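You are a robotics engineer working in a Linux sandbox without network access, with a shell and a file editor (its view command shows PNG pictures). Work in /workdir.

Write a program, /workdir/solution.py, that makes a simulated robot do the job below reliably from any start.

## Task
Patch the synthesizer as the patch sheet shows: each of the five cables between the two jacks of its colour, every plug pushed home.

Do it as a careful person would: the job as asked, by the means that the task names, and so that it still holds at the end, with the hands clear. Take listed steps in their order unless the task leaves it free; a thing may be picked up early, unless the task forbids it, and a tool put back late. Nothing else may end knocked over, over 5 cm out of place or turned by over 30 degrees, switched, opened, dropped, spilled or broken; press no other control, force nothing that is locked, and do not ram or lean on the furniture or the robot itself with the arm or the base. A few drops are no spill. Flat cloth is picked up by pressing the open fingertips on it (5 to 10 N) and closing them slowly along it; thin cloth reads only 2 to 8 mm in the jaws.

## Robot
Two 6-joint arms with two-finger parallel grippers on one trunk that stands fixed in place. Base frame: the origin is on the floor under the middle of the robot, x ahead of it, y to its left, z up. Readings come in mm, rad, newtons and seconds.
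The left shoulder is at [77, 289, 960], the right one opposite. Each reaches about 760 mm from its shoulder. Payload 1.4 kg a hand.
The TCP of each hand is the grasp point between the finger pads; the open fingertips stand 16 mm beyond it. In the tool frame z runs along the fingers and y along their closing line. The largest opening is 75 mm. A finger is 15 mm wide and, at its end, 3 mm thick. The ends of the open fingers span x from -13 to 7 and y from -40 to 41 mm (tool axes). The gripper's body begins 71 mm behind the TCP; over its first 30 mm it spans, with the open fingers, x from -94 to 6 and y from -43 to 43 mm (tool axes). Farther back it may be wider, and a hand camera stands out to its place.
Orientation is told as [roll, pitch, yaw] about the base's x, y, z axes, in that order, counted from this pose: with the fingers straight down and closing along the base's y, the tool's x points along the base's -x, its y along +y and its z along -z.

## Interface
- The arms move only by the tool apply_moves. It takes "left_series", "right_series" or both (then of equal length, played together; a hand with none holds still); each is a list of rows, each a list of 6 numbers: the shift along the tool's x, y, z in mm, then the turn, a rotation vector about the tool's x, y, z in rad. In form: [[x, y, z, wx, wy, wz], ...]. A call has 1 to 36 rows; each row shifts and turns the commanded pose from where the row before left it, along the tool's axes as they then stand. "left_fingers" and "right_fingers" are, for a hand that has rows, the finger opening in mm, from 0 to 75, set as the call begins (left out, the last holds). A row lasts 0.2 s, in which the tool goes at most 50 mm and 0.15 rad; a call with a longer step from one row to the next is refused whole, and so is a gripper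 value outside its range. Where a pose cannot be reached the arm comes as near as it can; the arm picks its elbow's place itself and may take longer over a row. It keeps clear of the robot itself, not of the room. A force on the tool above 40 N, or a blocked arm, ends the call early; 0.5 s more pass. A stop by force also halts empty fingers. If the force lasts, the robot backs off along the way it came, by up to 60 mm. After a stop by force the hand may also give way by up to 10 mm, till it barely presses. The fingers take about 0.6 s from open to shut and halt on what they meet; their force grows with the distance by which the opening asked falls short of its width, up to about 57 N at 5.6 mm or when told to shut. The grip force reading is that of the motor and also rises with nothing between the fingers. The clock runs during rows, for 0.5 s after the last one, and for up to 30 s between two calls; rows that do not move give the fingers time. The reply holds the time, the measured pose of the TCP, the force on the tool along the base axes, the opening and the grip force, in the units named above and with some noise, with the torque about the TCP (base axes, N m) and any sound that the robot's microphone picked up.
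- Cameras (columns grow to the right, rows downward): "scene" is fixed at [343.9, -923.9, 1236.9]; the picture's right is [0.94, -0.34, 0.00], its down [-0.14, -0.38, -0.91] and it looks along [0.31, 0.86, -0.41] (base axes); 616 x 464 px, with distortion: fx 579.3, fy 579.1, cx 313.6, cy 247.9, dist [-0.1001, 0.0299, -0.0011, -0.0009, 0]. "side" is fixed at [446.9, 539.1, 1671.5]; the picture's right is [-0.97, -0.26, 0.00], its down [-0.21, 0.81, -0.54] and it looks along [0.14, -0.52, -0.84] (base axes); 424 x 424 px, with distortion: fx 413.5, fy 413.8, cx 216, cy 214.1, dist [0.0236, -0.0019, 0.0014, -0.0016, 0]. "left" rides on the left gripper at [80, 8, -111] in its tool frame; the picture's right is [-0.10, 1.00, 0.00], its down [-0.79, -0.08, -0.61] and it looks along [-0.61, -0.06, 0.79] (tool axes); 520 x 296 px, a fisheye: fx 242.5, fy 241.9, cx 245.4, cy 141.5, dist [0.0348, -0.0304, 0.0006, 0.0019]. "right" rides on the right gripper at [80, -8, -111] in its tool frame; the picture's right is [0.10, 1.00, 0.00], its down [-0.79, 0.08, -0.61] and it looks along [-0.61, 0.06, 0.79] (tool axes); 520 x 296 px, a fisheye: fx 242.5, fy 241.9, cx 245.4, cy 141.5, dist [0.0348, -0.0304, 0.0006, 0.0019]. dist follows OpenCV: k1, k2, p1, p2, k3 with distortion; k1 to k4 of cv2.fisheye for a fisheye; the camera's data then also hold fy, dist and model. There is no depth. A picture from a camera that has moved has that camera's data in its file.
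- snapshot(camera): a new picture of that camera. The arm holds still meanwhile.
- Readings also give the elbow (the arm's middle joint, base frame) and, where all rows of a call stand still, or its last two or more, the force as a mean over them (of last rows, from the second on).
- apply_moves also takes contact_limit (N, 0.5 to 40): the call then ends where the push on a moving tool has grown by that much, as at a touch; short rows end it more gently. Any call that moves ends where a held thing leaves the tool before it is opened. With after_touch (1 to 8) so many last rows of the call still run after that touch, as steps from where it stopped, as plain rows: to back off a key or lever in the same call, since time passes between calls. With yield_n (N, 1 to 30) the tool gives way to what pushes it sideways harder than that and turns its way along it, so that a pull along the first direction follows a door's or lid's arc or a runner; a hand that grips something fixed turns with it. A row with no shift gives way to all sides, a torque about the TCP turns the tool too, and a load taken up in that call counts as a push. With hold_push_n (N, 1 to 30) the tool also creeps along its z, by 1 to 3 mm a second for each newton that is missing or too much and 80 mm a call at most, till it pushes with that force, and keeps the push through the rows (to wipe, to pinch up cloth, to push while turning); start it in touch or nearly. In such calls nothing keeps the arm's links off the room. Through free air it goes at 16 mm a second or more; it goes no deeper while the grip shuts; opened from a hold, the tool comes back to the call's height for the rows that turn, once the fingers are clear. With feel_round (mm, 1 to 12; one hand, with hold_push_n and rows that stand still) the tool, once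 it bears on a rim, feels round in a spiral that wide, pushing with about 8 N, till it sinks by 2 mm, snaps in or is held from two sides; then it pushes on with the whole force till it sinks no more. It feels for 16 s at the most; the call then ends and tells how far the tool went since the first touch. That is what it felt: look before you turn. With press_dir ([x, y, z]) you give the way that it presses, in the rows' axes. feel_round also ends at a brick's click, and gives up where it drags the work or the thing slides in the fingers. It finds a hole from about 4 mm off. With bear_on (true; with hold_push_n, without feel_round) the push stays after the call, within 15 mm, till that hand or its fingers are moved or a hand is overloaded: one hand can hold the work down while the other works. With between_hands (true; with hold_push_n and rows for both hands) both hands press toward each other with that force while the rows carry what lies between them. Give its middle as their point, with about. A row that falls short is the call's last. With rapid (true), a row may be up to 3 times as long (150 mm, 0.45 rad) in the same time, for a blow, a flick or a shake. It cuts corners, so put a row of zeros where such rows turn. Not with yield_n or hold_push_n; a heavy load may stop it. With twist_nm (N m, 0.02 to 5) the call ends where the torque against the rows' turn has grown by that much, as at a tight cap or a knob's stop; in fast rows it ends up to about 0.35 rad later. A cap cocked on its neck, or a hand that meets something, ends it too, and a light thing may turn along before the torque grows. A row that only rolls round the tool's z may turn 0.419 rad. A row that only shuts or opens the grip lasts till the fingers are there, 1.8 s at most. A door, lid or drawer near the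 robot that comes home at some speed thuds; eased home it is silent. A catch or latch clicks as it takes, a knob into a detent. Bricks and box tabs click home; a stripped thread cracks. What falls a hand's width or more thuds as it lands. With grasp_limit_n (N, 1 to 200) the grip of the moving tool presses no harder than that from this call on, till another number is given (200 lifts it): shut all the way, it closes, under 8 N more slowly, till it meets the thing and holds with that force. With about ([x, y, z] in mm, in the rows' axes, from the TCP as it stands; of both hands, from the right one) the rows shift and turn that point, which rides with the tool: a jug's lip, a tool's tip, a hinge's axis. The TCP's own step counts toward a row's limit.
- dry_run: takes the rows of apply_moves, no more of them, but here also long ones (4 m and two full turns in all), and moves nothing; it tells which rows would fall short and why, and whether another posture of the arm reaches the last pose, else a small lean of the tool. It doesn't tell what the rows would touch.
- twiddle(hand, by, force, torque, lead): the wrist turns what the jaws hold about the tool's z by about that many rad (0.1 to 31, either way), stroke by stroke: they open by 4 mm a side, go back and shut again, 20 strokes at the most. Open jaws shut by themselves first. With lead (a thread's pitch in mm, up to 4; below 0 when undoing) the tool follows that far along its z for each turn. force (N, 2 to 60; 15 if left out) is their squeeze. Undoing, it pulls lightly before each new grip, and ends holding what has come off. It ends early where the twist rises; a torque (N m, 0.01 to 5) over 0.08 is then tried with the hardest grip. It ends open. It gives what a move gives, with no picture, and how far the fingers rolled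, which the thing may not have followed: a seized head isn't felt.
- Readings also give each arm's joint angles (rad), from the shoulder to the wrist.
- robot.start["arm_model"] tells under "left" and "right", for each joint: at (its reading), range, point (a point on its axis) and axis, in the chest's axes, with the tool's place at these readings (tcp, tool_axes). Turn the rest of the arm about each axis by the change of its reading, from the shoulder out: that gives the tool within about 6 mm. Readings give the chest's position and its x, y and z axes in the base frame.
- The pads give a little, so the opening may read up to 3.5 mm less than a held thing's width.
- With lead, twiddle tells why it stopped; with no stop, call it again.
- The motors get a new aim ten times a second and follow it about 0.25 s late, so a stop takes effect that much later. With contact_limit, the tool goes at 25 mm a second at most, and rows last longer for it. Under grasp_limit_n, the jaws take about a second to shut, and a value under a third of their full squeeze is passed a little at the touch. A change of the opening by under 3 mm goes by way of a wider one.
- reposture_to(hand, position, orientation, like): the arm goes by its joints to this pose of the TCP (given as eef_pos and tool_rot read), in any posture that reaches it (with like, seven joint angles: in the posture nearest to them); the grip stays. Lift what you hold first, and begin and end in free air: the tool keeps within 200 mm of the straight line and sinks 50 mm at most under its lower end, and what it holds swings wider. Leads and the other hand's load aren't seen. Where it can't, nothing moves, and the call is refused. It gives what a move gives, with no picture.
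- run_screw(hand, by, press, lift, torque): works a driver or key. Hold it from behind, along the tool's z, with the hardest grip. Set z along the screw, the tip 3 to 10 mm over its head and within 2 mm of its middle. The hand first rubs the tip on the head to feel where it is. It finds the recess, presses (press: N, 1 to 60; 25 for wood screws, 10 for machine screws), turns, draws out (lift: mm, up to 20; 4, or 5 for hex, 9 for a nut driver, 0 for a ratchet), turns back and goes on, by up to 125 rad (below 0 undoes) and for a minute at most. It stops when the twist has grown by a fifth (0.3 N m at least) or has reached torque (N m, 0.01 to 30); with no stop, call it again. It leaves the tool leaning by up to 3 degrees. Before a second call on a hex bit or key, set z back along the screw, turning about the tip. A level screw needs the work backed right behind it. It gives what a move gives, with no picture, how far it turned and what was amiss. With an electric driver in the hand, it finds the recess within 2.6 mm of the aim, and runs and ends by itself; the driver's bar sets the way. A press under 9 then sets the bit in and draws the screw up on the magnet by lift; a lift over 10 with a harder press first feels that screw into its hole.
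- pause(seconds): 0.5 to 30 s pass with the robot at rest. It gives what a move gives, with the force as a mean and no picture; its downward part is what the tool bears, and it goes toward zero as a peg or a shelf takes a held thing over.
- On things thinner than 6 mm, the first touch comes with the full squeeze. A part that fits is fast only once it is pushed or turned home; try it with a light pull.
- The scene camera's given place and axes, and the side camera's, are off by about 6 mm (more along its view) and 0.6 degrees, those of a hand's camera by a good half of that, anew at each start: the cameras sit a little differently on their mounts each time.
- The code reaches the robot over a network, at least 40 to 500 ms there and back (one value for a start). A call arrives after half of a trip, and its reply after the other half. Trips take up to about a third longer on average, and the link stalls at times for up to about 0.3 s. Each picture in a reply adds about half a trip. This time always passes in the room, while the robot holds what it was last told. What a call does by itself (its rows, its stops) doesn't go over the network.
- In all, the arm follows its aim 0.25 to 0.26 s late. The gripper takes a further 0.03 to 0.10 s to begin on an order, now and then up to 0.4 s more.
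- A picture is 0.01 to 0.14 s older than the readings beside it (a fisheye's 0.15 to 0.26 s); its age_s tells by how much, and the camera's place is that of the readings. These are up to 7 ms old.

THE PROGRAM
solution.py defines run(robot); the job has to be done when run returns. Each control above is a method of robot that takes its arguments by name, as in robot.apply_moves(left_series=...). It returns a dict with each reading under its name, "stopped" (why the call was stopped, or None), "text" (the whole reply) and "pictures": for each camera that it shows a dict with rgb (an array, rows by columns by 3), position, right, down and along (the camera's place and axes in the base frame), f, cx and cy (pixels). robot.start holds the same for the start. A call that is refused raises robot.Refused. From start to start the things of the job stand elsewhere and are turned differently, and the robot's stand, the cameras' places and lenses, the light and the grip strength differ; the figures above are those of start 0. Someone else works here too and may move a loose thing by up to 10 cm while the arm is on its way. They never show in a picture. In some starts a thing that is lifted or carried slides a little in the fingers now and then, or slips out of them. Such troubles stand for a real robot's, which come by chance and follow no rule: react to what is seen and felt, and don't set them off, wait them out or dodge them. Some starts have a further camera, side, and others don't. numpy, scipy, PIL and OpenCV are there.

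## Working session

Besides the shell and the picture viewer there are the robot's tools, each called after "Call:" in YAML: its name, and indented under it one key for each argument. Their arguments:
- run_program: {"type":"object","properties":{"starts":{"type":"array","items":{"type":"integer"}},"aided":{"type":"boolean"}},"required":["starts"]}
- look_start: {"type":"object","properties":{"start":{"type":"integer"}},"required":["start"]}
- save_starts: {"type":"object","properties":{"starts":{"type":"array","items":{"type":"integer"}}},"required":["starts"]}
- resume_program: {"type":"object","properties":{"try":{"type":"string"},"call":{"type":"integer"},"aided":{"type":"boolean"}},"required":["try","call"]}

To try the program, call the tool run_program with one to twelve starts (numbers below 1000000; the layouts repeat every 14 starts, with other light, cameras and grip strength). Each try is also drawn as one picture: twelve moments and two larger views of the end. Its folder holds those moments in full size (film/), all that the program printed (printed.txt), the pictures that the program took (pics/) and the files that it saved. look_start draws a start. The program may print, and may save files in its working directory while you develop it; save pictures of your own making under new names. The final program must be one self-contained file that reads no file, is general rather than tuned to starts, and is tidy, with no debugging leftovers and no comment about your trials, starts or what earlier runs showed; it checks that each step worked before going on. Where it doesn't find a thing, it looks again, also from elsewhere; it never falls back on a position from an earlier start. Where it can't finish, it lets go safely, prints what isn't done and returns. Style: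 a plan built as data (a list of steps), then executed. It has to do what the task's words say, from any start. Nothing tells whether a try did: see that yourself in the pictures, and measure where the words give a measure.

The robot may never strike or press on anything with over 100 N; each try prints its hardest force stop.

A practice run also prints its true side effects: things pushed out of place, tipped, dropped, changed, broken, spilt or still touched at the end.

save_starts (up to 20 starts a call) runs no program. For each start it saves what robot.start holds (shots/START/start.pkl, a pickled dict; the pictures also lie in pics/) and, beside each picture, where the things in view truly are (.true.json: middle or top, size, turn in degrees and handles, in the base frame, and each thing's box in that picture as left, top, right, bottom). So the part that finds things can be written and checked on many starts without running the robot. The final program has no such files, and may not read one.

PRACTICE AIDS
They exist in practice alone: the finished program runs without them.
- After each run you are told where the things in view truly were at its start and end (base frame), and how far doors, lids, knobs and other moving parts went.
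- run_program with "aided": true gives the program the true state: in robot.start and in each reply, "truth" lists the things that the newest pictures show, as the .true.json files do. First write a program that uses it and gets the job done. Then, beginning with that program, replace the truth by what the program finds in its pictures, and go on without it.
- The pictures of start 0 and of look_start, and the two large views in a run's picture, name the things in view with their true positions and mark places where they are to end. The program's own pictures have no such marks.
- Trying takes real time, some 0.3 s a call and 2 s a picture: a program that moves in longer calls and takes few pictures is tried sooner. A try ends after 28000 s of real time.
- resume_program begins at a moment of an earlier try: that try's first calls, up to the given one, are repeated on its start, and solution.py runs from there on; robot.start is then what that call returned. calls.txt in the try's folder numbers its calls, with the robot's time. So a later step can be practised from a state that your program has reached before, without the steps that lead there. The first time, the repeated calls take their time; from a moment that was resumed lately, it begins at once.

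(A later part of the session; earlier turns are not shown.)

```bash
cd /workdir/src; cat f_plan.py
```

```text
# ---------------------------------------------------------------- grasps
# A plug's pose has its origin at the pin's tip and its z axis toward the cable. In a grasp its y axis is the
# closing line, and lean is the angle from the pin to the fingers (above 0 with the camera on the pin's side).

FINGERS_FROM = 24.  # from the pin's tip to where the fingers begin
STEEP = rad(60)
SEATING_LEANS = range(45, 81, 5)
AJAR, NARROW, WIDE = 17., 20., 28.
HANGING_LEG = 225.  # how far the pins hang below the middle of their cable
CABLE_DROP, CABLE_BEND = 321., 68.  # a cable that hangs from a plug: its straight part with the other plug, and its bend
DIRECT_REACH = 570.  # from a shoulder, seen from above: no direct grasp is possible beyond
SWING = .7  # the share of the angle to its cable by which a plug swings when it is let go
STAND_OFF = Pose([0, 0, -55])  # from where a hand comes to the pin that it is to hold
LANE = 70.  # how far apart the plugs of a cable are laid
FREE = np.array([[-100., -600.], [250., 600.]])  # the part of the table on which things may be laid (table frame)

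# How a plug may be let go (degrees): the rise of its cable's end, and the hand's roll about it.
LAY_POSTURES = [(0, 0), (-20, 0), (20, 0), (0, -20), (0, 20), (-35, 0), *itertools.product((30, 60), (0, -30, 30, -60, 60, -90, 90))]

Seat = namedtuple("Seat", "cost turn mouth")
Relay = namedtuple("Relay", "plug held helper")  # a plug in the air, its new hold, and the other hand's pose in its frame
Haul = namedtuple("Haul", "path lay other cost", defaults=[0])  # the path lays a hanging plug as other; then comes the held one


def cheapest(options, judge, most):
    """The least cost and its result, or None, for options that come with rising costs; judge gives an added cost and a result."""
    least, best = np.inf, None
    for cost, option in itertools.islice(options, most):
        if cost + 1 > least:
            break
        extra, result = judge(option) or (np.inf, None)
        if cost + extra < least:
            least, best = cost + extra, result
    log(f"    cheapest {least:.1f}")  # DEV
    return least, best


@functools.cache
def layings():
    """All places and headings in which a plug might be laid, from above in the panel frame."""
    x, y, turn = np.array(list(itertools.product(range(-83, 240, 20), range(-576, 577, 24), rad(range(-180, 180, 15))))).T
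    return np.c_[x, y], np.c_[np.cos(turn), np.sin(turn)]


def nearness(course, others):
    """For courses of points (points by courses by 2), how near each comes to any of the others."""
    if not len(others):
        return np.full(course.shape[1], 999.)
    return KDTree(others).query(course)[0].min(0)


def plug_pose(tip, back, roll=0.):
    """With no roll, the y axis is level and the x axis points down."""
    across = unit(np.cross(UP, back)) if abs(back[2]) < .999 else np.array([0., 1., 0.])
    across = rot(np.asarray(back) * roll) @ across
    return Pose(tip, np.array([np.cross(across, back), across, back]).T)


@functools.lru_cache(maxsize=1000)
def in_hand(lean, bite=PLUG_RADIUS):
    """A plug's pose in the tool frame when the fingertips reach past its axis by bite.

    A hold that is too flat for a jack leaves room for the other hand at the pin.
    """
    axes, side = rot([0, np.pi + lean, 0]), np.sign(lean)
    corners = finger_corners(1, 0)[0] @ axes
    begin = FINGERS_FROM + (5 + bite * np.tan(lean - np.pi / 2) if lean > rad(88) else 0)
    return Pose(axes @ [side * ((side * corners[:, 0]).max() - bite), 0, corners[:, 2].min() - begin], axes)


def pin_hold(lean, turn):
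    """The pose, in a plug's frame, of a hand that holds its pin with this lean, turned so far round it."""
    axes = rot([0, 0, turn]) @ rot([0, np.pi + lean, 0]).T
    inner_corner = finger_corners(1, 0)[0].min(0)
    return Pose(4 * heading(turn) + (PIN - 1) * UP - axes @ inner_corner, axes)


def swing(held, wanted):
    """The poses, in a plug's frame, through which an open hand goes from one hold to another."""
    leans = np.linspace(lean_of(held), lean_of(wanted), 5)[1:-1]
    return [held.inv(), *(in_hand(lean, 4).inv() for lean in leans), wanted.inv()]


def hands_clash(hand, pose, opening, other_pose, other_opening):
    """Whether the two hands get in each other's way so."""
    (mine, r, tips), (theirs, s, _) = (hand_shape(name, NARROW) for name in (hand, HANDS[hand == "left"]))
    gaps = cdist(pose @ mine, other_pose @ theirs) - r[:, None] - s
    hands = ((pose, opening), (other_pose, other_opening))
    for (first, width), (second, other_width) in (hands, hands[::-1]):
        edges = np.concatenate([np.linspace(*finger_corners(side, width)[:2], 20) for side in (-1, 1)])
        if inside_hand(second.inv() @ first @ edges, other_width, 2.5).any():
            return True
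    return gaps[~(tips[:, None] & tips)].min() < 14


def lean_of(held):
    return np.arctan2(-held.R[0, 2], -held.R[2, 2])


def squared(held):
    """The same hold with the plug lying flat between the jaws."""
    axes = rot([0, np.pi + lean_of(held), 0])
    return Pose(held @ (PIN * UP) - axes @ (PIN * UP), axes)


def fingertips(opening):
    return np.concatenate([finger_corners(side, opening)[0] for side in (-1, 1)])


def tips_at(point, axes):
    """The tool's pose with these axes that has the lowest part of the shut fingertips at this point."""
    tips = fingertips(0) @ axes.T
    return Pose(point - tips[tips[:, 2] < tips[:, 2].min() + .5].mean(0), axes)


class Touch:
    """A pose of a hand with its fingertips on the ground, or height above it."""

    def __init__(self, bench, arm, tool, opening, cost=0., height=0., away=UP):
        self.bench, self.arm, self.tool, self.opening = bench, arm, tool, opening
        self.cost, self.height, self.away = cost, height, away

    def hover(self, height=40.):
        """A pose to come from and to go back to, pitched as little as the wrist allows; or None."""
        outward = heading(azimuth(self.tool.p - SHOULDER[self.arm.hand]))
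        for pitch, way in itertools.product(rad([0, 6, 12, 18]), (-self.tool.R[:, 2], self.away, UP)):
            pose = Pose(self.tool.p + height * way, rot(pitch * np.cross(outward, UP)) @ self.tool.R)
            if (way[2] > .3 and self.bench.can_take(self.arm, pose, self.opening)
                    and min(self.bench.clearance(self.arm, pose, self.opening)) > 3):
                return pose
        return None


class Grasp(Touch):
    """A way for an arm to take a plug where it lies; the closing jaws turn the plug by skew.

    Where the plug is off the ground the fingers go deeper, by spare at most; the lower finger keeps nearer to it.
    """

    def __init__(self, bench, arm, plug, lean, roll=0., skew=0., spare=0.):
        self.plug, self.lean, self.roll, self.skew, self.spare, self.direct = plug, lean, roll, skew, spare, False
        self.point, back = plug.at(FINGERS_FROM + 5), rot([0, 0, skew]) @ plug.back
        pose = plug_pose(self.point - (FINGERS_FROM + 5) * back, back, roll + np.pi * (lean < 0))
        tool = pose @ in_hand(lean).inv()
        height = (tool @ fingertips(2 * PLUG_RADIUS))[:, 2].min() - min(bench.ground(self.point), plug.lowest())
        self.bite = PLUG_RADIUS + min(height, 0) / max(abs(pose.R[2, 0]), .3)
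        self.deeper = min(max(height, 0) / max(-tool.R[2, 2], .3), spare)
        self.held = in_hand(lean, round(self.bite, 1)).shifted([0, 0, -self.deeper])
        tool = (pose @ self.held.inv()).shifted(tool.R[:, 1] * np.clip(6 * tool.R[2, 1], -3, 3))
        super().__init__(bench, arm, tool, WIDE, 0., height + self.deeper * tool.R[2, 2], -np.sign(lean) * pose.R[:, 0])

    def again(self, plug):
        """The same grasp for a plug that lies a little differently."""
        grasp = Grasp(self.bench, self.arm, plug, self.lean, self.roll, self.skew, self.spare)
        grasp.opening, grasp.direct = self.opening, self.direct
        return grasp


class Planner(Sight):
    """Chooses how to take, lay down and put in plugs."""

    def snagged(self, touch):
        """Whether the closing fingertips would meet a seated plug or the edge of the mat."""
        tips = touch.tool @ np.concatenate([fingertips(opening) for opening in (6, 16, touch.opening)])
        give = 1 if self.ground(tips.mean(0)) < self.mat else 5
        return (box_distance(self.table.inv() @ tips, MAT + [[-1, -1, 0], [1, 1, -give]]).min() < 0
                or any(box_distance(self.panel.inv() @ tips, seated_box(jack)).min() < 0 for jack in self.seated))

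    def room_for(self, touch, spare=3.):
        """The hand's least clearance at this touch; below 0 if the arm cannot take it."""
        arm = touch.arm
        if not self.can_take(arm, touch.tool, touch.opening, spare):
            return -1
        on_case = self.ground(touch.tool @ [0, 0, 16]) > self.mat
        tips, rest = self.clearance(arm, touch.tool.shifted(10.5 * on_case * UP), touch.opening)
        room = min(3 * tips - 6, rest - 5)
        return room if room < 0 or not self.snagged(touch) and touch.hover() else -1

    # -- seating

    def seat_for(self, arm, held, jack, turns=rad(np.arange(-82.5, 83, 7.5)), slants=(0,), shunned=()):
        """The plug's best pose at the jack's mouth for this hold, if possible not with a shunned turn; or None."""
        place, front, seats = self.panel @ jack_place(jack), azimuth(self.panel.R[:, 0]), []
        for slant, turn in itertools.product(slants, turns):
            mouth = Pose(place, rot([0, 0, front + turn]) @ rot([0, slant, 0]))
            home, entered, high = (mouth.shifted(h * UP) @ held.inv() for h in (HOME, ENTERED, 40))
            if self.can_take(arm, home, NARROW, 10, .1) and self.can_take(arm, high, NARROW, 5, .05):
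                tips, rest = self.clearance(arm, entered, NARROW)
                if tips > 1.5 and rest > 1:
                    cost = abs(turn) + .7 * abs(arm.joints(home)[4]) + 8 / min(rest + 4, 25) + 5 / min(tips, 9)
                    seats.append(Seat(cost + 30 * abs(slant), turn, mouth))
        return min(seats, key=lambda seat: seat.cost + sum(abs(seat.turn - turn) < .3 for turn in shunned), default=None)

    def seating_costs(self, jack):
        """What it costs to put a plug into this jack, for each hand and lean (degrees) that can; more with no lean to spare."""
        seats = {(hand, lean): self.seat_for(arm, in_hand(rad(lean)), jack)
                 for hand, arm in self.arms.items() for lean in (*SEATING_LEANS, 85)}
        return {(hand, lean): seat.cost + 2 * abs(rad(lean) - STEEP) + 2.5 * (lean > 75)
                + 1.2 * (not seats[hand, lean + 5]) + .8 * (not seats[hand, min(lean + 10, 85)])
                for (hand, lean), seat in seats.items() if seat and lean in SEATING_LEANS}

    # -- taking a plug

    def choose_grasp(self, plug, seating, clutter, failed, hands=HANDS):
        """The best way to take a plug that is unlike the failed ones, or None. A direct grasp can go into the jack as it is."""
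        flat, options, best = max(1 - 1.5 * abs(plug.back[2]), 0), [], None
        failed = [grasp for grasp in failed if norm(grasp.plug.middle - plug.middle) < 20]
        rolls = range(-45, 46, 5) if flat > .5 else range(-180, 180, 15)
        leans = [*SEATING_LEANS, *range(90, 141, 10), *range(-40, -141, -10)]
        for hand, lean, roll, skew in itertools.product(hands, leans, rolls, range(-36, 37, 12)):
            if norm(plug.middle - SHOULDER[hand]) < 800:
                anew = 8 + abs(abs(lean) - 80) / 60 + 3 * (lean < 0) + 3 * all(key[0] != hand for key in seating)
                cost = seating.get((hand, lean), anew) + abs(roll) * flat / 40 + abs(skew) / 15
                options.append((cost, hand, lean, roll, skew))
        for cost, hand, lean, roll, skew in sorted(options):
            if best and cost > best.cost:
                break
            arm, deepest = self.arms[hand], None
            for spare, (opening, extra) in itertools.product((7, 2, -2), ((WIDE, 0), (NARROW, 1.5))):
                grasp = Grasp(self, arm, plug, rad(lean), rad(roll), rad(skew), spare)
                grasp.opening, deepest = opening + abs(skew) / 6, deepest or grasp
                bite = grasp.bite + min(spare, 0)
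                grasp.direct = (hand, lean) in seating and bite > 3.5
                grasp.cost = cost + .7 * (PLUG_RADIUS - bite) + 4 * ((hand, lean) in seating and not grasp.direct)
                alike = sum(other.arm is arm and norm(other.tool.minus(grasp.tool)[3:]) < .45 for other in failed)
                grasp.cost += extra + (deepest.deeper - grasp.deeper) / 6 + 2 * alike ** 2
                if grasp is deepest and (best and grasp.cost > best.cost or not self.can_take(arm, grasp.tool, opening)):
                    break
                room = self.room_for(grasp) if bite > .8 and not (best and grasp.cost > best.cost) else -1
                if room >= 0:
                    in_the_way = min(inside_hand(grasp.tool.inv() @ clutter, grasp.opening, 2.5).sum(), 30)
                    stretch = max(14 - inverse(hand, grasp.tool)[1], 0)
                    in_loops = max(-5 - self.off_loops(arm, grasp.tool, grasp.opening), 0)
                    grasp.cost += in_the_way / 6 + 12 / (min(room, 20) + 3) - .5 + stretch / 8 + in_loops / 15
                    best = grasp if best is None or grasp.cost < best.cost else best
        if best:
            best.cost += 3 * len(failed)
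            log(f"grasp {best.arm.hand} lean {np.degrees(best.lean):.0f} roll {np.degrees(best.roll):.0f} skew {np.degrees(best.skew):.0f} bite {best.bite:.1f} direct {best.direct} cost {best.cost:.1f} room {self.room_for(best):.1f} open {best.opening} deeper {best.deeper:.1f} clutter {inside_hand(best.tool.inv() @ clutter, best.opening, 2.5).sum()}/{len(clutter)}")  # DEV
        return best

    # -- a new grip in the air

    def free_in_air(self, arm, pose):
        """Whether the arm takes this pose at ease, with the hand well clear of everything."""
        return (self.can_take(arm, pose, WIDE, 15, .12) and min(self.clearance(arm, pose, WIDE)) > 25
                and self.off_loops(arm, pose, WIDE) > 5)

    def choose_relay(self, arm, held, seating, start, goal, anchor):
        """The cost and the way (or None) for the other hand to hold a plug by its pin while this one takes a better hold.

        The plug is on its way from start to goal; anchor is where its other end is seated.
        """
        leans = {lean: cost for (hand, lean), cost in seating.items() if hand == arm.hand}
        if not leans or lean_of(held) < 0:
            return np.inf, None
        helper, side, wanted = self.other(arm), 1 if arm.hand == "right" else -1, in_hand(rad(min(leans, key=leans.get)), 8)
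        tools, options = swing(held, wanted), []
        holds = [pin_hold(rad(lean), -side * rad(turn)) for turn in range(90, 181, 15) for lean in (135, 150, 120)]
        holds = [hold for hold in holds if not hands_clash(arm.hand, tools[0], 11, hold, AJAR)
< truncated lines 262-291 >
...   """Places that are given from above in the panel frame, in the table frame."""
        moved = self.table.inv() @ self.panel
        return places @ moved.R[:2, :2].T + moved.p[:2]

    def footing(self, middles, backs):
        """What it costs to lay plugs so, for the edges near them; and which of them lie on the panel."""
        body = middles + np.array([-12, 12])[:, None, None] * backs
        case = box_distance(body, CASE[:, :2])
        mat, free = (box_distance(self.on_table(body), box) for box in (MAT[:, :2], FREE))
        on_panel = ((case < -12) & (body[..., 0] < KNOBS[0, 0] - 12)).all(0)
        beside = ((case > 24) & (abs(mat) > 19) & (free < 0)).all(0)
        cost = 60 / np.maximum(case.min(0) - 20, 1) + 20 / np.maximum(-free.max(0), 1)
        return np.where(on_panel, 0, np.where(beside, cost, np.inf)), on_panel

    def laid(self, costs, middles, backs):
        """Plugs that lie so, each with its cost, the cheapest first."""
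        for i in np.argsort(costs)[:np.isfinite(costs).sum()]:
            point = self.panel @ [*middles[i], 0]
            yield costs[i], Plug([*point[:2], self.ground(point) + PLUG_RADIUS], self.panel.R @ [*backs[i], 0])

    def stages(self, plug, goal, others, anchor):
        """Places to set this plug down on its way to the goal, clear of the others; anchor is where its other end is seated.

        Each comes as the plug that is set down and the plug as it lies once it has swung toward its cable.
        """
        middles, backs = layings()
        start, goal, tail = self.from_above([plug.middle, goal, plug.at(190) if anchor is None else anchor])
        costs, on_panel = self.footing(middles, backs)
        costs[cdist(middles, self.from_above(list(SHOULDER.values()))).min(1) > DIRECT_REACH + 60] = np.inf
        on_nut = nearness(middles + np.array([-10, 0, 10])[:, None, None] * backs, JACK_PLACES[:, :2]) < 17
        costs += np.where(on_panel & on_nut, np.inf, 4 * on_panel)
        costs += norm(middles - start) / 150 + norm(middles - goal) / 200
        bearing = np.arctan2(*backs.T[::-1])
        strain = wrap(np.arctan2(*(tail - middles).T[::-1]) - bearing)
        costs += 1.2 * abs(strain)
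        span = norm(middles + 64 * backs - tail)
        if anchor is None:
            costs += np.maximum(span - 200, 0) / 50
        else:
            costs += np.where(span > 235, np.inf, abs(span - 175) / 40)
        for jack in self.seated:
            if norm(jack_place(jack)[:2] - tail) > 1:
                box = loop_box(jack)[:, :2]
                costs += (1 if box_crossed(box, start, goal) else 3) * box_crossed(box, start, middles)
        course = middles + np.array([-20, 20, 70])[:, None, None] * backs
        costs += np.maximum(65 - nearness(course, self.from_above(others)), 0) / 10
        bearing = bearing + SWING * strain
        swung = self.laid(costs, middles, np.c_[np.cos(bearing), np.sin(bearing)])
        return ((cost, (put, lying)) for (cost, put), (_, lying) in zip(self.laid(costs, middles, backs), swung))

    def direct_take(self, plug, seating, skews):
        """The cost and the grasp with which a plug that lies so, give or take these skews, goes straight into its jack."""
        for (hand, lean), cost in sorted(seating.items(), key=lambda item: item[1]):
            if norm((plug.middle - SHOULDER[hand])[:2]) < DIRECT_REACH:
                takes = (Grasp(self, self.arms[hand], plug, rad(lean), 0, skew) for skew in skews)
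                if all(self.room_for(take) > 4 and self.off_loops(take.arm, take.tool, WIDE) > -5 for take in takes):
                    return cost - min(seating.values()), Grasp(self, self.arms[hand], plug, rad(lean))
        return None

    def within_grasp(self, plug, hands):
        """Whether one of these hands can easily take a plug that lies so, if only to lay it down elsewhere."""
        grasps = (Grasp(self, self.arms[hand], plug, rad(lean)) for hand in hands for lean in (90, 105, 120))
        return any(self.room_for(grasp, 15) > 12 and self.off_loops(grasp.arm, grasp.tool, WIDE) > -5 for grasp in grasps)

    def lay_as(self, arm, lean, plug, postures):
        """The cost and the grasp in which a plug that is held with this lean is laid so, flat if that can be."""
        for rise, roll in rad(postures):
            lift = max(MIDDLE * np.sin(rise) + PIN_RADIUS, (MIDDLE - PLUG_LENGTH) * np.sin(rise) + 3, PLUG_RADIUS) - PLUG_RADIUS
            lay = Grasp(self, arm, Plug(plug.middle + lift * UP, plug.back + np.tan(rise) * UP), lean, roll)
            if self.room_for(lay) > 12 and self.off_loops(arm, lay.tool, WIDE) > -5:
                return 2 * abs(rise) + 2 * abs(roll), lay
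        return None

    def choose_lay(self, arm, lean, seating, stages):
        """The cost and the grasp (or None) in which to lay down a plug that is held with this lean, for a better grasp."""
        def judge(stage):
            put, lying = stage
            take = self.direct_take(lying, seating, (0,))
            handy = take or self.within_grasp(lying, {hand for hand, _ in seating})
            lay = handy and self.lay_as(arm, lean, put, LAY_POSTURES)
            if not lay:
                return None
            tolerant = take and self.direct_take(lying, seating, (0, -.25, .25))
            return lay[0] + (tolerant[0] if tolerant else take[0] + 2.5 if take else 6), lay[1]

        cost, lay = cheapest(stages, judge, 1500)
        if lay: log("stage", told(self, lay), f"cost {cost:.1f}")  # DEV
        return cost, lay

    # -- laying a whole cable out

    def lanes(self, goal, others, staying, panel_is_free):
        """Places to lay a cable out in a U, as a plug midway between its two; its way to the goal should miss what is staying."""
        middles, backs = layings()
        aside, goal = LANE / 2 * backs @ [[0, 1], [-1, 0]], self.from_above(goal)
        (costs, on_panel), (more, also) = (self.footing(middles + side * aside, backs) for side in (-1, 1))
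        course = np.array([middles + ahead * backs + side * aside for ahead in (-24, 20, 60, 100, 140, 170) for side in (-1, 1)])
        from_case, room = box_distance(course, CASE[:, :2]), nearness(course, self.from_above(others))
        clear = np.where(on_panel & also, panel_is_free & (from_case.max(0) < 0) & (course[..., 0].max(0) < KNOBS[0, 0]),
                         (from_case.min(0) > 15) & (box_distance(self.on_table(course), FREE).max(0) < 0)
                         & (abs(middles[:, 1]) > CASE[1, 1] + LANE))
        costs += more + norm(middles - goal) / 100 + 8 * on_panel + np.maximum(70 - room, 0) / 15
        costs += 10 * (nearness(np.linspace(middles, np.tile(goal, (len(middles), 1)), 20), self.from_above(staying)) < 25)
        return self.laid(np.where(clear & (room > 35), costs, np.inf), middles, backs)

    def lane_plugs(self, lane, seating):
        """The two plugs of a lane and what it will cost to take them; or None."""
        plugs, total = [], 0
        for side in (-1, 1):
            point = lane.middle + side * LANE / 2 * np.cross(UP, lane.back)
            plug = Plug([*point[:2], self.ground(point) + PLUG_RADIUS], lane.back)
            take = self.direct_take(plug, seating, (0, -.2, .2))
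            if not take and not self.within_grasp(plug, HANDS):
                return None
            plugs.append(plug)
            total += min(take[0] / 2, 1.5) if take else 2
        return total, plugs

    def hemmed_in(self, plug):
        """Whether a plug lies on the synthesizer, or before or behind it."""
        return abs(self.from_above(plug.middle)[1]) < CASE[1, 1] + 20

    def lies_behind(self, plug):
        return self.hemmed_in(plug) and self.from_above(plug.middle)[0] > CASE[1, 0]

    def hang_over(self, arm, held, like, points):
        """Poses, turned little from this one, in which the pin at the far end of the held plug's cable hangs at these points."""
        outward = heading(azimuth(points[0] - SHOULDER[arm.hand]))
        for pitch, yaw in sorted(itertools.product((0, .2, .4, .6, .8, 1, -.3), (0, -.3, .3, -.6, .6)), key=norm):
            axes = rot(pitch * np.cross(outward, UP)) @ rot(yaw * UP) @ like.R
            back = axes @ held.R[:, 2]
            half = np.arccos(-back[2]) / 2
            fall = CABLE_BEND * (np.sin(half) * unit(back * [1, 1, 0]) - np.cos(half) * UP) - CABLE_DROP * UP
            poses = [Pose(point - fall - axes @ (held @ [0, 0, PLUG_LENGTH]), axes) for point in points]
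            if all(self.can_take(arm, pose, 12, 6, .06) for pose in poses):
                return poses
        return None

    def choose_haul(self, arm, held, seating, lanes):
        """How to lay out a cable that hangs from its held plug; or None."""
        def judge(lane):
            cost, plugs = self.lane_plugs(lane, seating) or (0, [])
            for plug, other in itertools.permutations(plugs, 2):
                lay = self.lay_as(arm, lean_of(held), plug, LAY_POSTURES)
                points = [other.tip + ahead * lane.back + rise * UP
                          for ahead, rise in ((0, 90), (0, 25), (0, -10), (35, -45), (85, -95), (135, -145))]
                path = lay and self.hang_over(arm, held, lay[1].tool, points)
                if path:
                    return cost + lay[0], Haul(path, lay[1], other)
            return None

        cost, haul = cheapest(lanes, judge, 1500)
        if haul: log("haul", told(self, haul.lay), "other", self.from_above(haul.other.middle), f"cost {cost:.1f}")  # DEV
        return haul and haul._replace(cost=cost)

    # -- taking a cable

    def pinch_at(self, arm, point, tangent):
        """The best way to close the fingertips on a cable on the mat, or None."""
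        point, best = np.r_[point[:2], self.mat], None
        for turn in rad(np.arange(-60, 61, 7.5)):
            yaw = azimuth(point - SHOULDER[arm.hand]) + turn
            skew = np.arcsin(abs(np.cross(heading(yaw), tangent)[2]))
            for tilt in rad(np.arange(12, 57, 4)) if skew < rad(42) else ():
                touch = Touch(self, arm, tips_at(point, tool_axes(yaw, tilt)), WIDE)
                room = self.room_for(touch, 6)
                if room >= 3:
                    touch.cost = 2 * skew + tilt + 12 / (min(room, 20) + 3)
                    best = touch if best is None or touch.cost < best.cost else best
                    break
        return best

    def choose_pinch(self, points, tangents, off_middle):
        """The best way to take a cable near its middle, or None."""
        pinches = []
        for i, arm in itertools.product(np.flatnonzero(off_middle < 22), self.arms.values()):
            pinch = self.pinch_at(arm, points[i], tangents[i])
            if pinch:
                pinch.cost += off_middle[i] / 10
                pinches.append(pinch)
        best = min(pinches, key=lambda pinch: pinch.cost, default=None)
        if best:  # DEV
            log(f"pinch {best.arm.hand} at {self.panel.inv() @ best.tool @ [6, 0, 16]} tilt {np.degrees(np.arccos(-best.tool.R[2, 2])):.0f} yaw {np.degrees(azimuth(best.tool.R[:, 2])):.0f} cost {best.cost:.1f} room {self.room_for(best):.0f}")  # DEV
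        return best

    def choose_drag(self, points, off_middle):
        """Touches along which a fingertip, set down inside the bend of a cable, draws it nearer; or None."""
        options = []
        for i, arm, turn, length in itertools.product(np.flatnonzero(off_middle < 40), self.arms.values(),
                                                      rad(np.arange(-75, 76, 15)), (70, 100, 130)):
            shoulder, inward = SHOULDER[arm.hand], points[norm(points - points[i]) < 50].mean(0) - points[i]
            way = heading(azimuth(shoulder - points[i]) + turn)
            start, end = (np.r_[(points[i] + ahead * way)[:2], self.mat] for ahead in (-14, length))
            room = box_distance(self.panel.inv() @ np.linspace(start, end, 6), CASE).min()
            if (norm(points - start).min() > 11 and unit(inward) @ way < -.3 and room > 45
                    and box_distance((self.table.inv() @ end)[:2], MAT[:, :2]) < -30 and norm(start - shoulder) < 755):
                cost = off_middle[i] / 15 + norm(start - shoulder) / 30 + norm(end - shoulder) / 20 + 150 / room + length / 60
                options.append((cost, arm, start, end))
        for _, arm, start, end in sorted(options, key=lambda option: option[0])[:120]:
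            outward = azimuth(start - SHOULDER[arm.hand])
            ways = itertools.product(rad([0, -15, 15]), rad(range(15, 66, 5)), rad(range(-80, 81, 20)))
            hooks = (tool_axes(outward + turn, tilt) @ rot([0, 0, roll])
                     for turn, tilt, roll in sorted(ways, key=lambda way: abs(way[0]) + way[1] + abs(way[2])))
            hooks = (axes for axes in hooks if self.room_for(Touch(self, arm, tips_at(start, axes), 0), 4) >= 0)
            for axes, upright in itertools.product(itertools.islice(hooks, 8), (.3, 0, .5)):
                path = [Touch(self, arm, tips_at(start + share * (end - start),
                                                 rot(share * upright * np.cross(UP, heading(outward))) @ axes), 0)
                        for share in np.linspace(0, 1, 16)]
                if all(self.room_for(touch) >= 0 for touch in path):
                    log(f"drag {arm.hand} from {self.panel.inv() @ start} to {self.panel.inv() @ end} tilt {np.degrees(np.arccos(-axes[2, 2])):.0f} roll {np.degrees(np.arcsin(axes[2, 1])):.0f} upright {upright}")  # DEV
                    return path
        return None

    def choose_lane(self, pinch, seating, lanes):
        """The plugs of a cable that hangs from this pinch as they will lie, and poses that lay it out; or None."""
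        arm, tilt = pinch.arm, np.arccos(-pinch.tool.R[2, 2])

        def judge(lane):
            cost, plugs = self.lane_plugs(lane, seating) or (0, [])
            first = lane.tip - PLUG_RADIUS * UP
            for turn, more in itertools.product(rad([90, -90, 75, -75, 60, -60, 45, -45]), (0, .2, .4)) if plugs else ():
                outward = heading(azimuth(first - SHOULDER[arm.hand]))
                axes = rot(more * np.cross(outward, UP)) @ tool_axes(azimuth(lane.back) + turn, tilt)
                path = [tips_at(first + ahead * lane.back + (HANGING_LEG - ahead) * UP, axes) for ahead in range(-20, 190, 25)]
                path.append(path[-1].shifted(20 * lane.back - 8 * UP))
                if (all(self.can_take(arm, pose, WIDE) and min(self.clearance(arm, pose, WIDE)) > 12 for pose in path[::-1])
                        and Touch(self, arm, path[-1], WIDE).hover()):
                    return cost + 3 * abs(np.cos(turn)) + 2 * more, (plugs, path)
            return None

        _, lane = cheapest(lanes, judge, 1500)
        if lane: log("lane", [self.from_above(p.middle) for p in lane[0]], f"heading {np.degrees(azimuth(lane[0][0].back @ self.panel.R)):.0f} yaw {np.degrees(azimuth(lane[1][0].R[:, 2])):.0f}")  # DEV
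        return lane
```

```bash
cd /workdir/dev; sed -n 72,86p ../runs/027_start2005/calls.txt | cut -c1-300; cat truth.py; sed -n 60,158p ../src/a_geo.py
```

```text
72 115.4 s snapshot
73 116.9 s dry_run
74 118.4 s apply_moves
75 118.5 s snapshot
76 126.6 s dry_run
77 129.0 s apply_moves
78 129.2 s snapshot
79 130.5 s dry_run
80 132.6 s apply_moves
81 132.7 s snapshot
82 135.9 s dry_run
83 139.1 s apply_moves
84 139.4 s dry_run
85 145.0 s apply_moves
86 145.1 s snapshot

def truths(name):
    return [t for t in _TRUTH.get('last') or [] if t['name']==name]
def true_panel(b):
    t=truths('desk synthesizer')
    if t: _TRUTH['panel']=(np.array(t[0]['centre'])+[0,0,18.5],t[0]['yaw']+90)
    if 'panel' not in _TRUTH: return None
    return Pose(_TRUTH['panel'][0],rot([0,0,rad(_TRUTH['panel'][1])]))@Pose([-2,0,0])
def true_plugs_now(b,colour):
    P=true_panel(b)
    if P is None: return []
    F=b.panel@P.inv();out=[]
    for t in truths(colour+' patch plug'):
        a,k=rad(t['yaw']+90),rad(t['tilt']);back=F.R@(heading(a)*np.sin(k)+UP*np.cos(k))
        out.append((Plug(F@np.array(t['centre'],float)+2*back,back),t))
    return out
def show(b,p):
    return f"{b.panel.inv()@p.middle} head {np.degrees(azimuth(p.back@b.panel.R)):.0f} rise {np.degrees(np.arcsin(p.back[2])):.0f}"
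def check_lying(b,colour,plugs):
    log('LYING',colour,[show(b,p)+f' ev {p.evidence:.1f}' for p in plugs],'TRUE',[show(b,p) for p,t in true_plugs_now(b,colour)])
def check_hand(b,arm,colour,held,snap=True):
    if not _TRUTH.get('last'): return
    if snap: b.picture(arm.hand)
    for p,t in true_plugs_now(b,colour):
        if norm(p.middle-arm.pose.p)<35:
            a=p.back@arm.pose.R;log('   INHAND tip',arm.pose.inv()@p.tip,'model',held.p,'lean',round(np.degrees(np.arctan2(-a[0],-a[2])),1),'ERR',p.tip-arm.pose@held.p)
def check_seat(b,jack,colour):
    for p,t in true_plugs_now(b,colour):
        if norm(p.tip-b.panel@jack_place(jack))<20: log('   TRUE gap',t['centre'][2]-806,'tilt',t['tilt'])
def film(b,arm=None):
    if _TRUTH.get('last'):
        b.picture(b.fixed[0])
        if arm: b.picture(arm.hand)
class _P(pickle.Pickler):
    def persistent_id(s,o):
        if isinstance(o,Spy): return 'robot'
        if isinstance(o,type) and globals().get(o.__name__) is o and o.__name__ in ('Patcher','Arm','Pose','View','Face','Plug','Step','Grasp','Touch','Ear'): return o.__name__
class _U(pickle.Unpickler):
    def persistent_load(s,n): return s.robot if n=='robot' else globals()[n]
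def checkpoint(b,tries):
    order=b.order
    n=b.robot.n;index=sum(tries.values());log('CHECKPOINT',n,index)
    _P(open(f'ck_{n}.pkl','wb')).dump((b,order,tries,dict(_TRUTH)))
    if index>=_STOP[0] or _TRUTH.get('t',0)>_STOP[1]: log('CUT');raise Done()
class Done(BaseException): pass
_STOP=[999,2200]
def restore(robot,path):
    u=_U(open(path,'rb'));u.robot=robot;b,order,tries,t=u.load();_TRUTH.update(t)
    b.__dict__.setdefault("staged",{c:[] for c in COLOURS});b.__dict__.setdefault("table",b.panel);b.__dict__.setdefault("failed",{c:[] for c in COLOURS});b.__dict__.setdefault("suspects",set())
    robot.n=int(path.split('_')[-1][:-4])
    return b,order,tries
def told(b,g):
    return f"{g.arm.hand} at {b.panel.inv()@g.plug.middle} heading {np.degrees(azimuth(g.plug.back@b.panel.R)):.0f} rise {np.degrees(np.arcsin(g.plug.back[2])):.0f} roll {np.degrees(g.roll):.0f} lean {np.degrees(g.lean):.0f} room {b.room_for(g):.0f}"

def heading(angle):
    return np.array([np.cos(angle), np.sin(angle), 0.])


def azimuth(v):
    return np.arctan2(v[1], v[0])


class Pose:
    """A rigid transform."""

    def __init__(self, p=(0, 0, 0), R=None):
        self.p = np.array(p, float)
        self.R = np.eye(3) if R is None else R

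    def __matmul__(self, other):
        if isinstance(other, Pose):
            return Pose(self.p + self.R @ other.p, self.R @ other.R)
        return np.asarray(other, float) @ self.R.T + self.p

    def inv(self):
        return Pose(-self.p @ self.R, self.R.T)

    def shifted(self, by):
        return Pose(self.p + by, self.R)

    def nudged(self, d):
        """Shifted by d[:3] and turned about its own origin by d[3:], both in the parent's axes."""
        return Pose(self.p + d[:3], rot(d[3:]) @ self.R)

    def minus(self, other):
        return np.r_[self.p - other.p, rotvec(self.R @ other.R.T)]


def tool_axes(yaw, tilt):
    """Fingers closing level, turned to the heading yaw and tilted from straight down toward it."""
    return rot([0, 0, yaw]) @ rot([0, -tilt, 0]) @ DOWN_POSE


# ---------------------------------------------------------------- arm kinematics

SHOULDER = {"left": np.array([60., 300., 960.]), "right": np.array([60., -300., 960.])}
JOINT_RANGE = np.array([[-2.58, 2.58], [-1.535, 2.059], [0.035, 3.054],
                        [-1.535, 1.535], [-1.535, 1.535], [-2.059, 2.059]])
UPPER_ARM, FOREARM, WRIST_LINK, WRIST_TO_TCP = 264., np.array([-60., 0., 245.]), 74., np.array([44., 0., 166.3])


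def forward(hand, q):
    """The tool's pose, and the places of shoulder, elbow, wrist pitch joint and wrist centre."""
    A = rot([0, 0, q[0]])
    points = [SHOULDER[hand] + A @ [20, 0, 0]]
    for angle, link in zip(q[1:4], ([0, 0, UPPER_ARM], FOREARM, [0, 0, WRIST_LINK])):
        A = A @ rot([0, angle, 0])
        points.append(points[-1] + A @ link)
    A = A @ rot([-q[4], 0, 0]) @ rot([0, 0, q[5]])
    return Pose(points[-1] + A @ WRIST_TO_TCP, A), np.array(points)


def inverse(hand, pose):
    """Joint angles for a pose (None if too far) and the reach that is left over."""
    wrist = pose.p - pose.R @ WRIST_TO_TCP - SHOULDER[hand]
    swing = azimuth(wrist)
    out, side, z = heading(swing), heading(swing + np.pi / 2), pose.R[:, 2]
    link = unit(z - side * (z @ side))
    joint = wrist - WRIST_LINK * link
    r, h = joint @ out - 20, joint[2]
    span, a, b = np.hypot(r, h), UPPER_ARM, norm(FOREARM)
    if not 60 < span < a + b:
        return None, a + b - span
    lift = np.arctan2(r, h) - np.arccos((a * a + span * span - b * b) / (2 * a * span))
    elbow = np.pi - np.arccos((a * a + b * b - span * span) / (2 * a * b)) + np.arctan2(-FOREARM[0], FOREARM[2])
    x0 = np.cross(side, link)
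    roll = np.arctan2(pose.R[:, 0] @ np.cross(z, x0), pose.R[:, 0] @ x0)
    pitch = wrap(np.arctan2(link @ out, link[2]) - lift - elbow)
    return np.array([swing, lift, elbow, pitch, np.arcsin(np.clip(z @ side, -1, 1)), roll]), a + b - span


def within_range(q, margin):
    return q is not None and bool(np.all((q > JOINT_RANGE[:, 0] + margin) & (q < JOINT_RANGE[:, 1] - margin)))


# Sections of a finger: z, x from, x to, thickness (tool axes).
FINGER = ((16, -5, 6, 3), (-25, -43, 7, 14), (-52, -72, 7, 26), (-54, -94, 7, 28), (-70, -94, 7, 28))


def finger_corners(side, opening):
    return np.array([[[x, side * (opening / 2 + y), z] for x in (x0, x1) for y in (0, thick)]
                     for z, x0, x1, thick in FINGER], float)


def inside_hand(points, opening, margin):
    """Which points (tool frame) lie in the fingers or the gripper's body."""
    x, y, z = np.moveaxis(points, -1, 0)
    levels, backs, fronts, thick = np.array(FINGER[::-1], float).T
    inner = np.where(z > levels[0], opening / 2 - margin, -1)
    return ((z < levels[-1] + margin) & (z > -200) & (x < np.interp(z, levels, fronts) + margin)
            & (x > np.interp(z, levels, backs) - 1.4 * margin)
            & (abs(y) > inner) & (abs(y) < opening / 2 + np.interp(z, levels, thick) + margin))
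```

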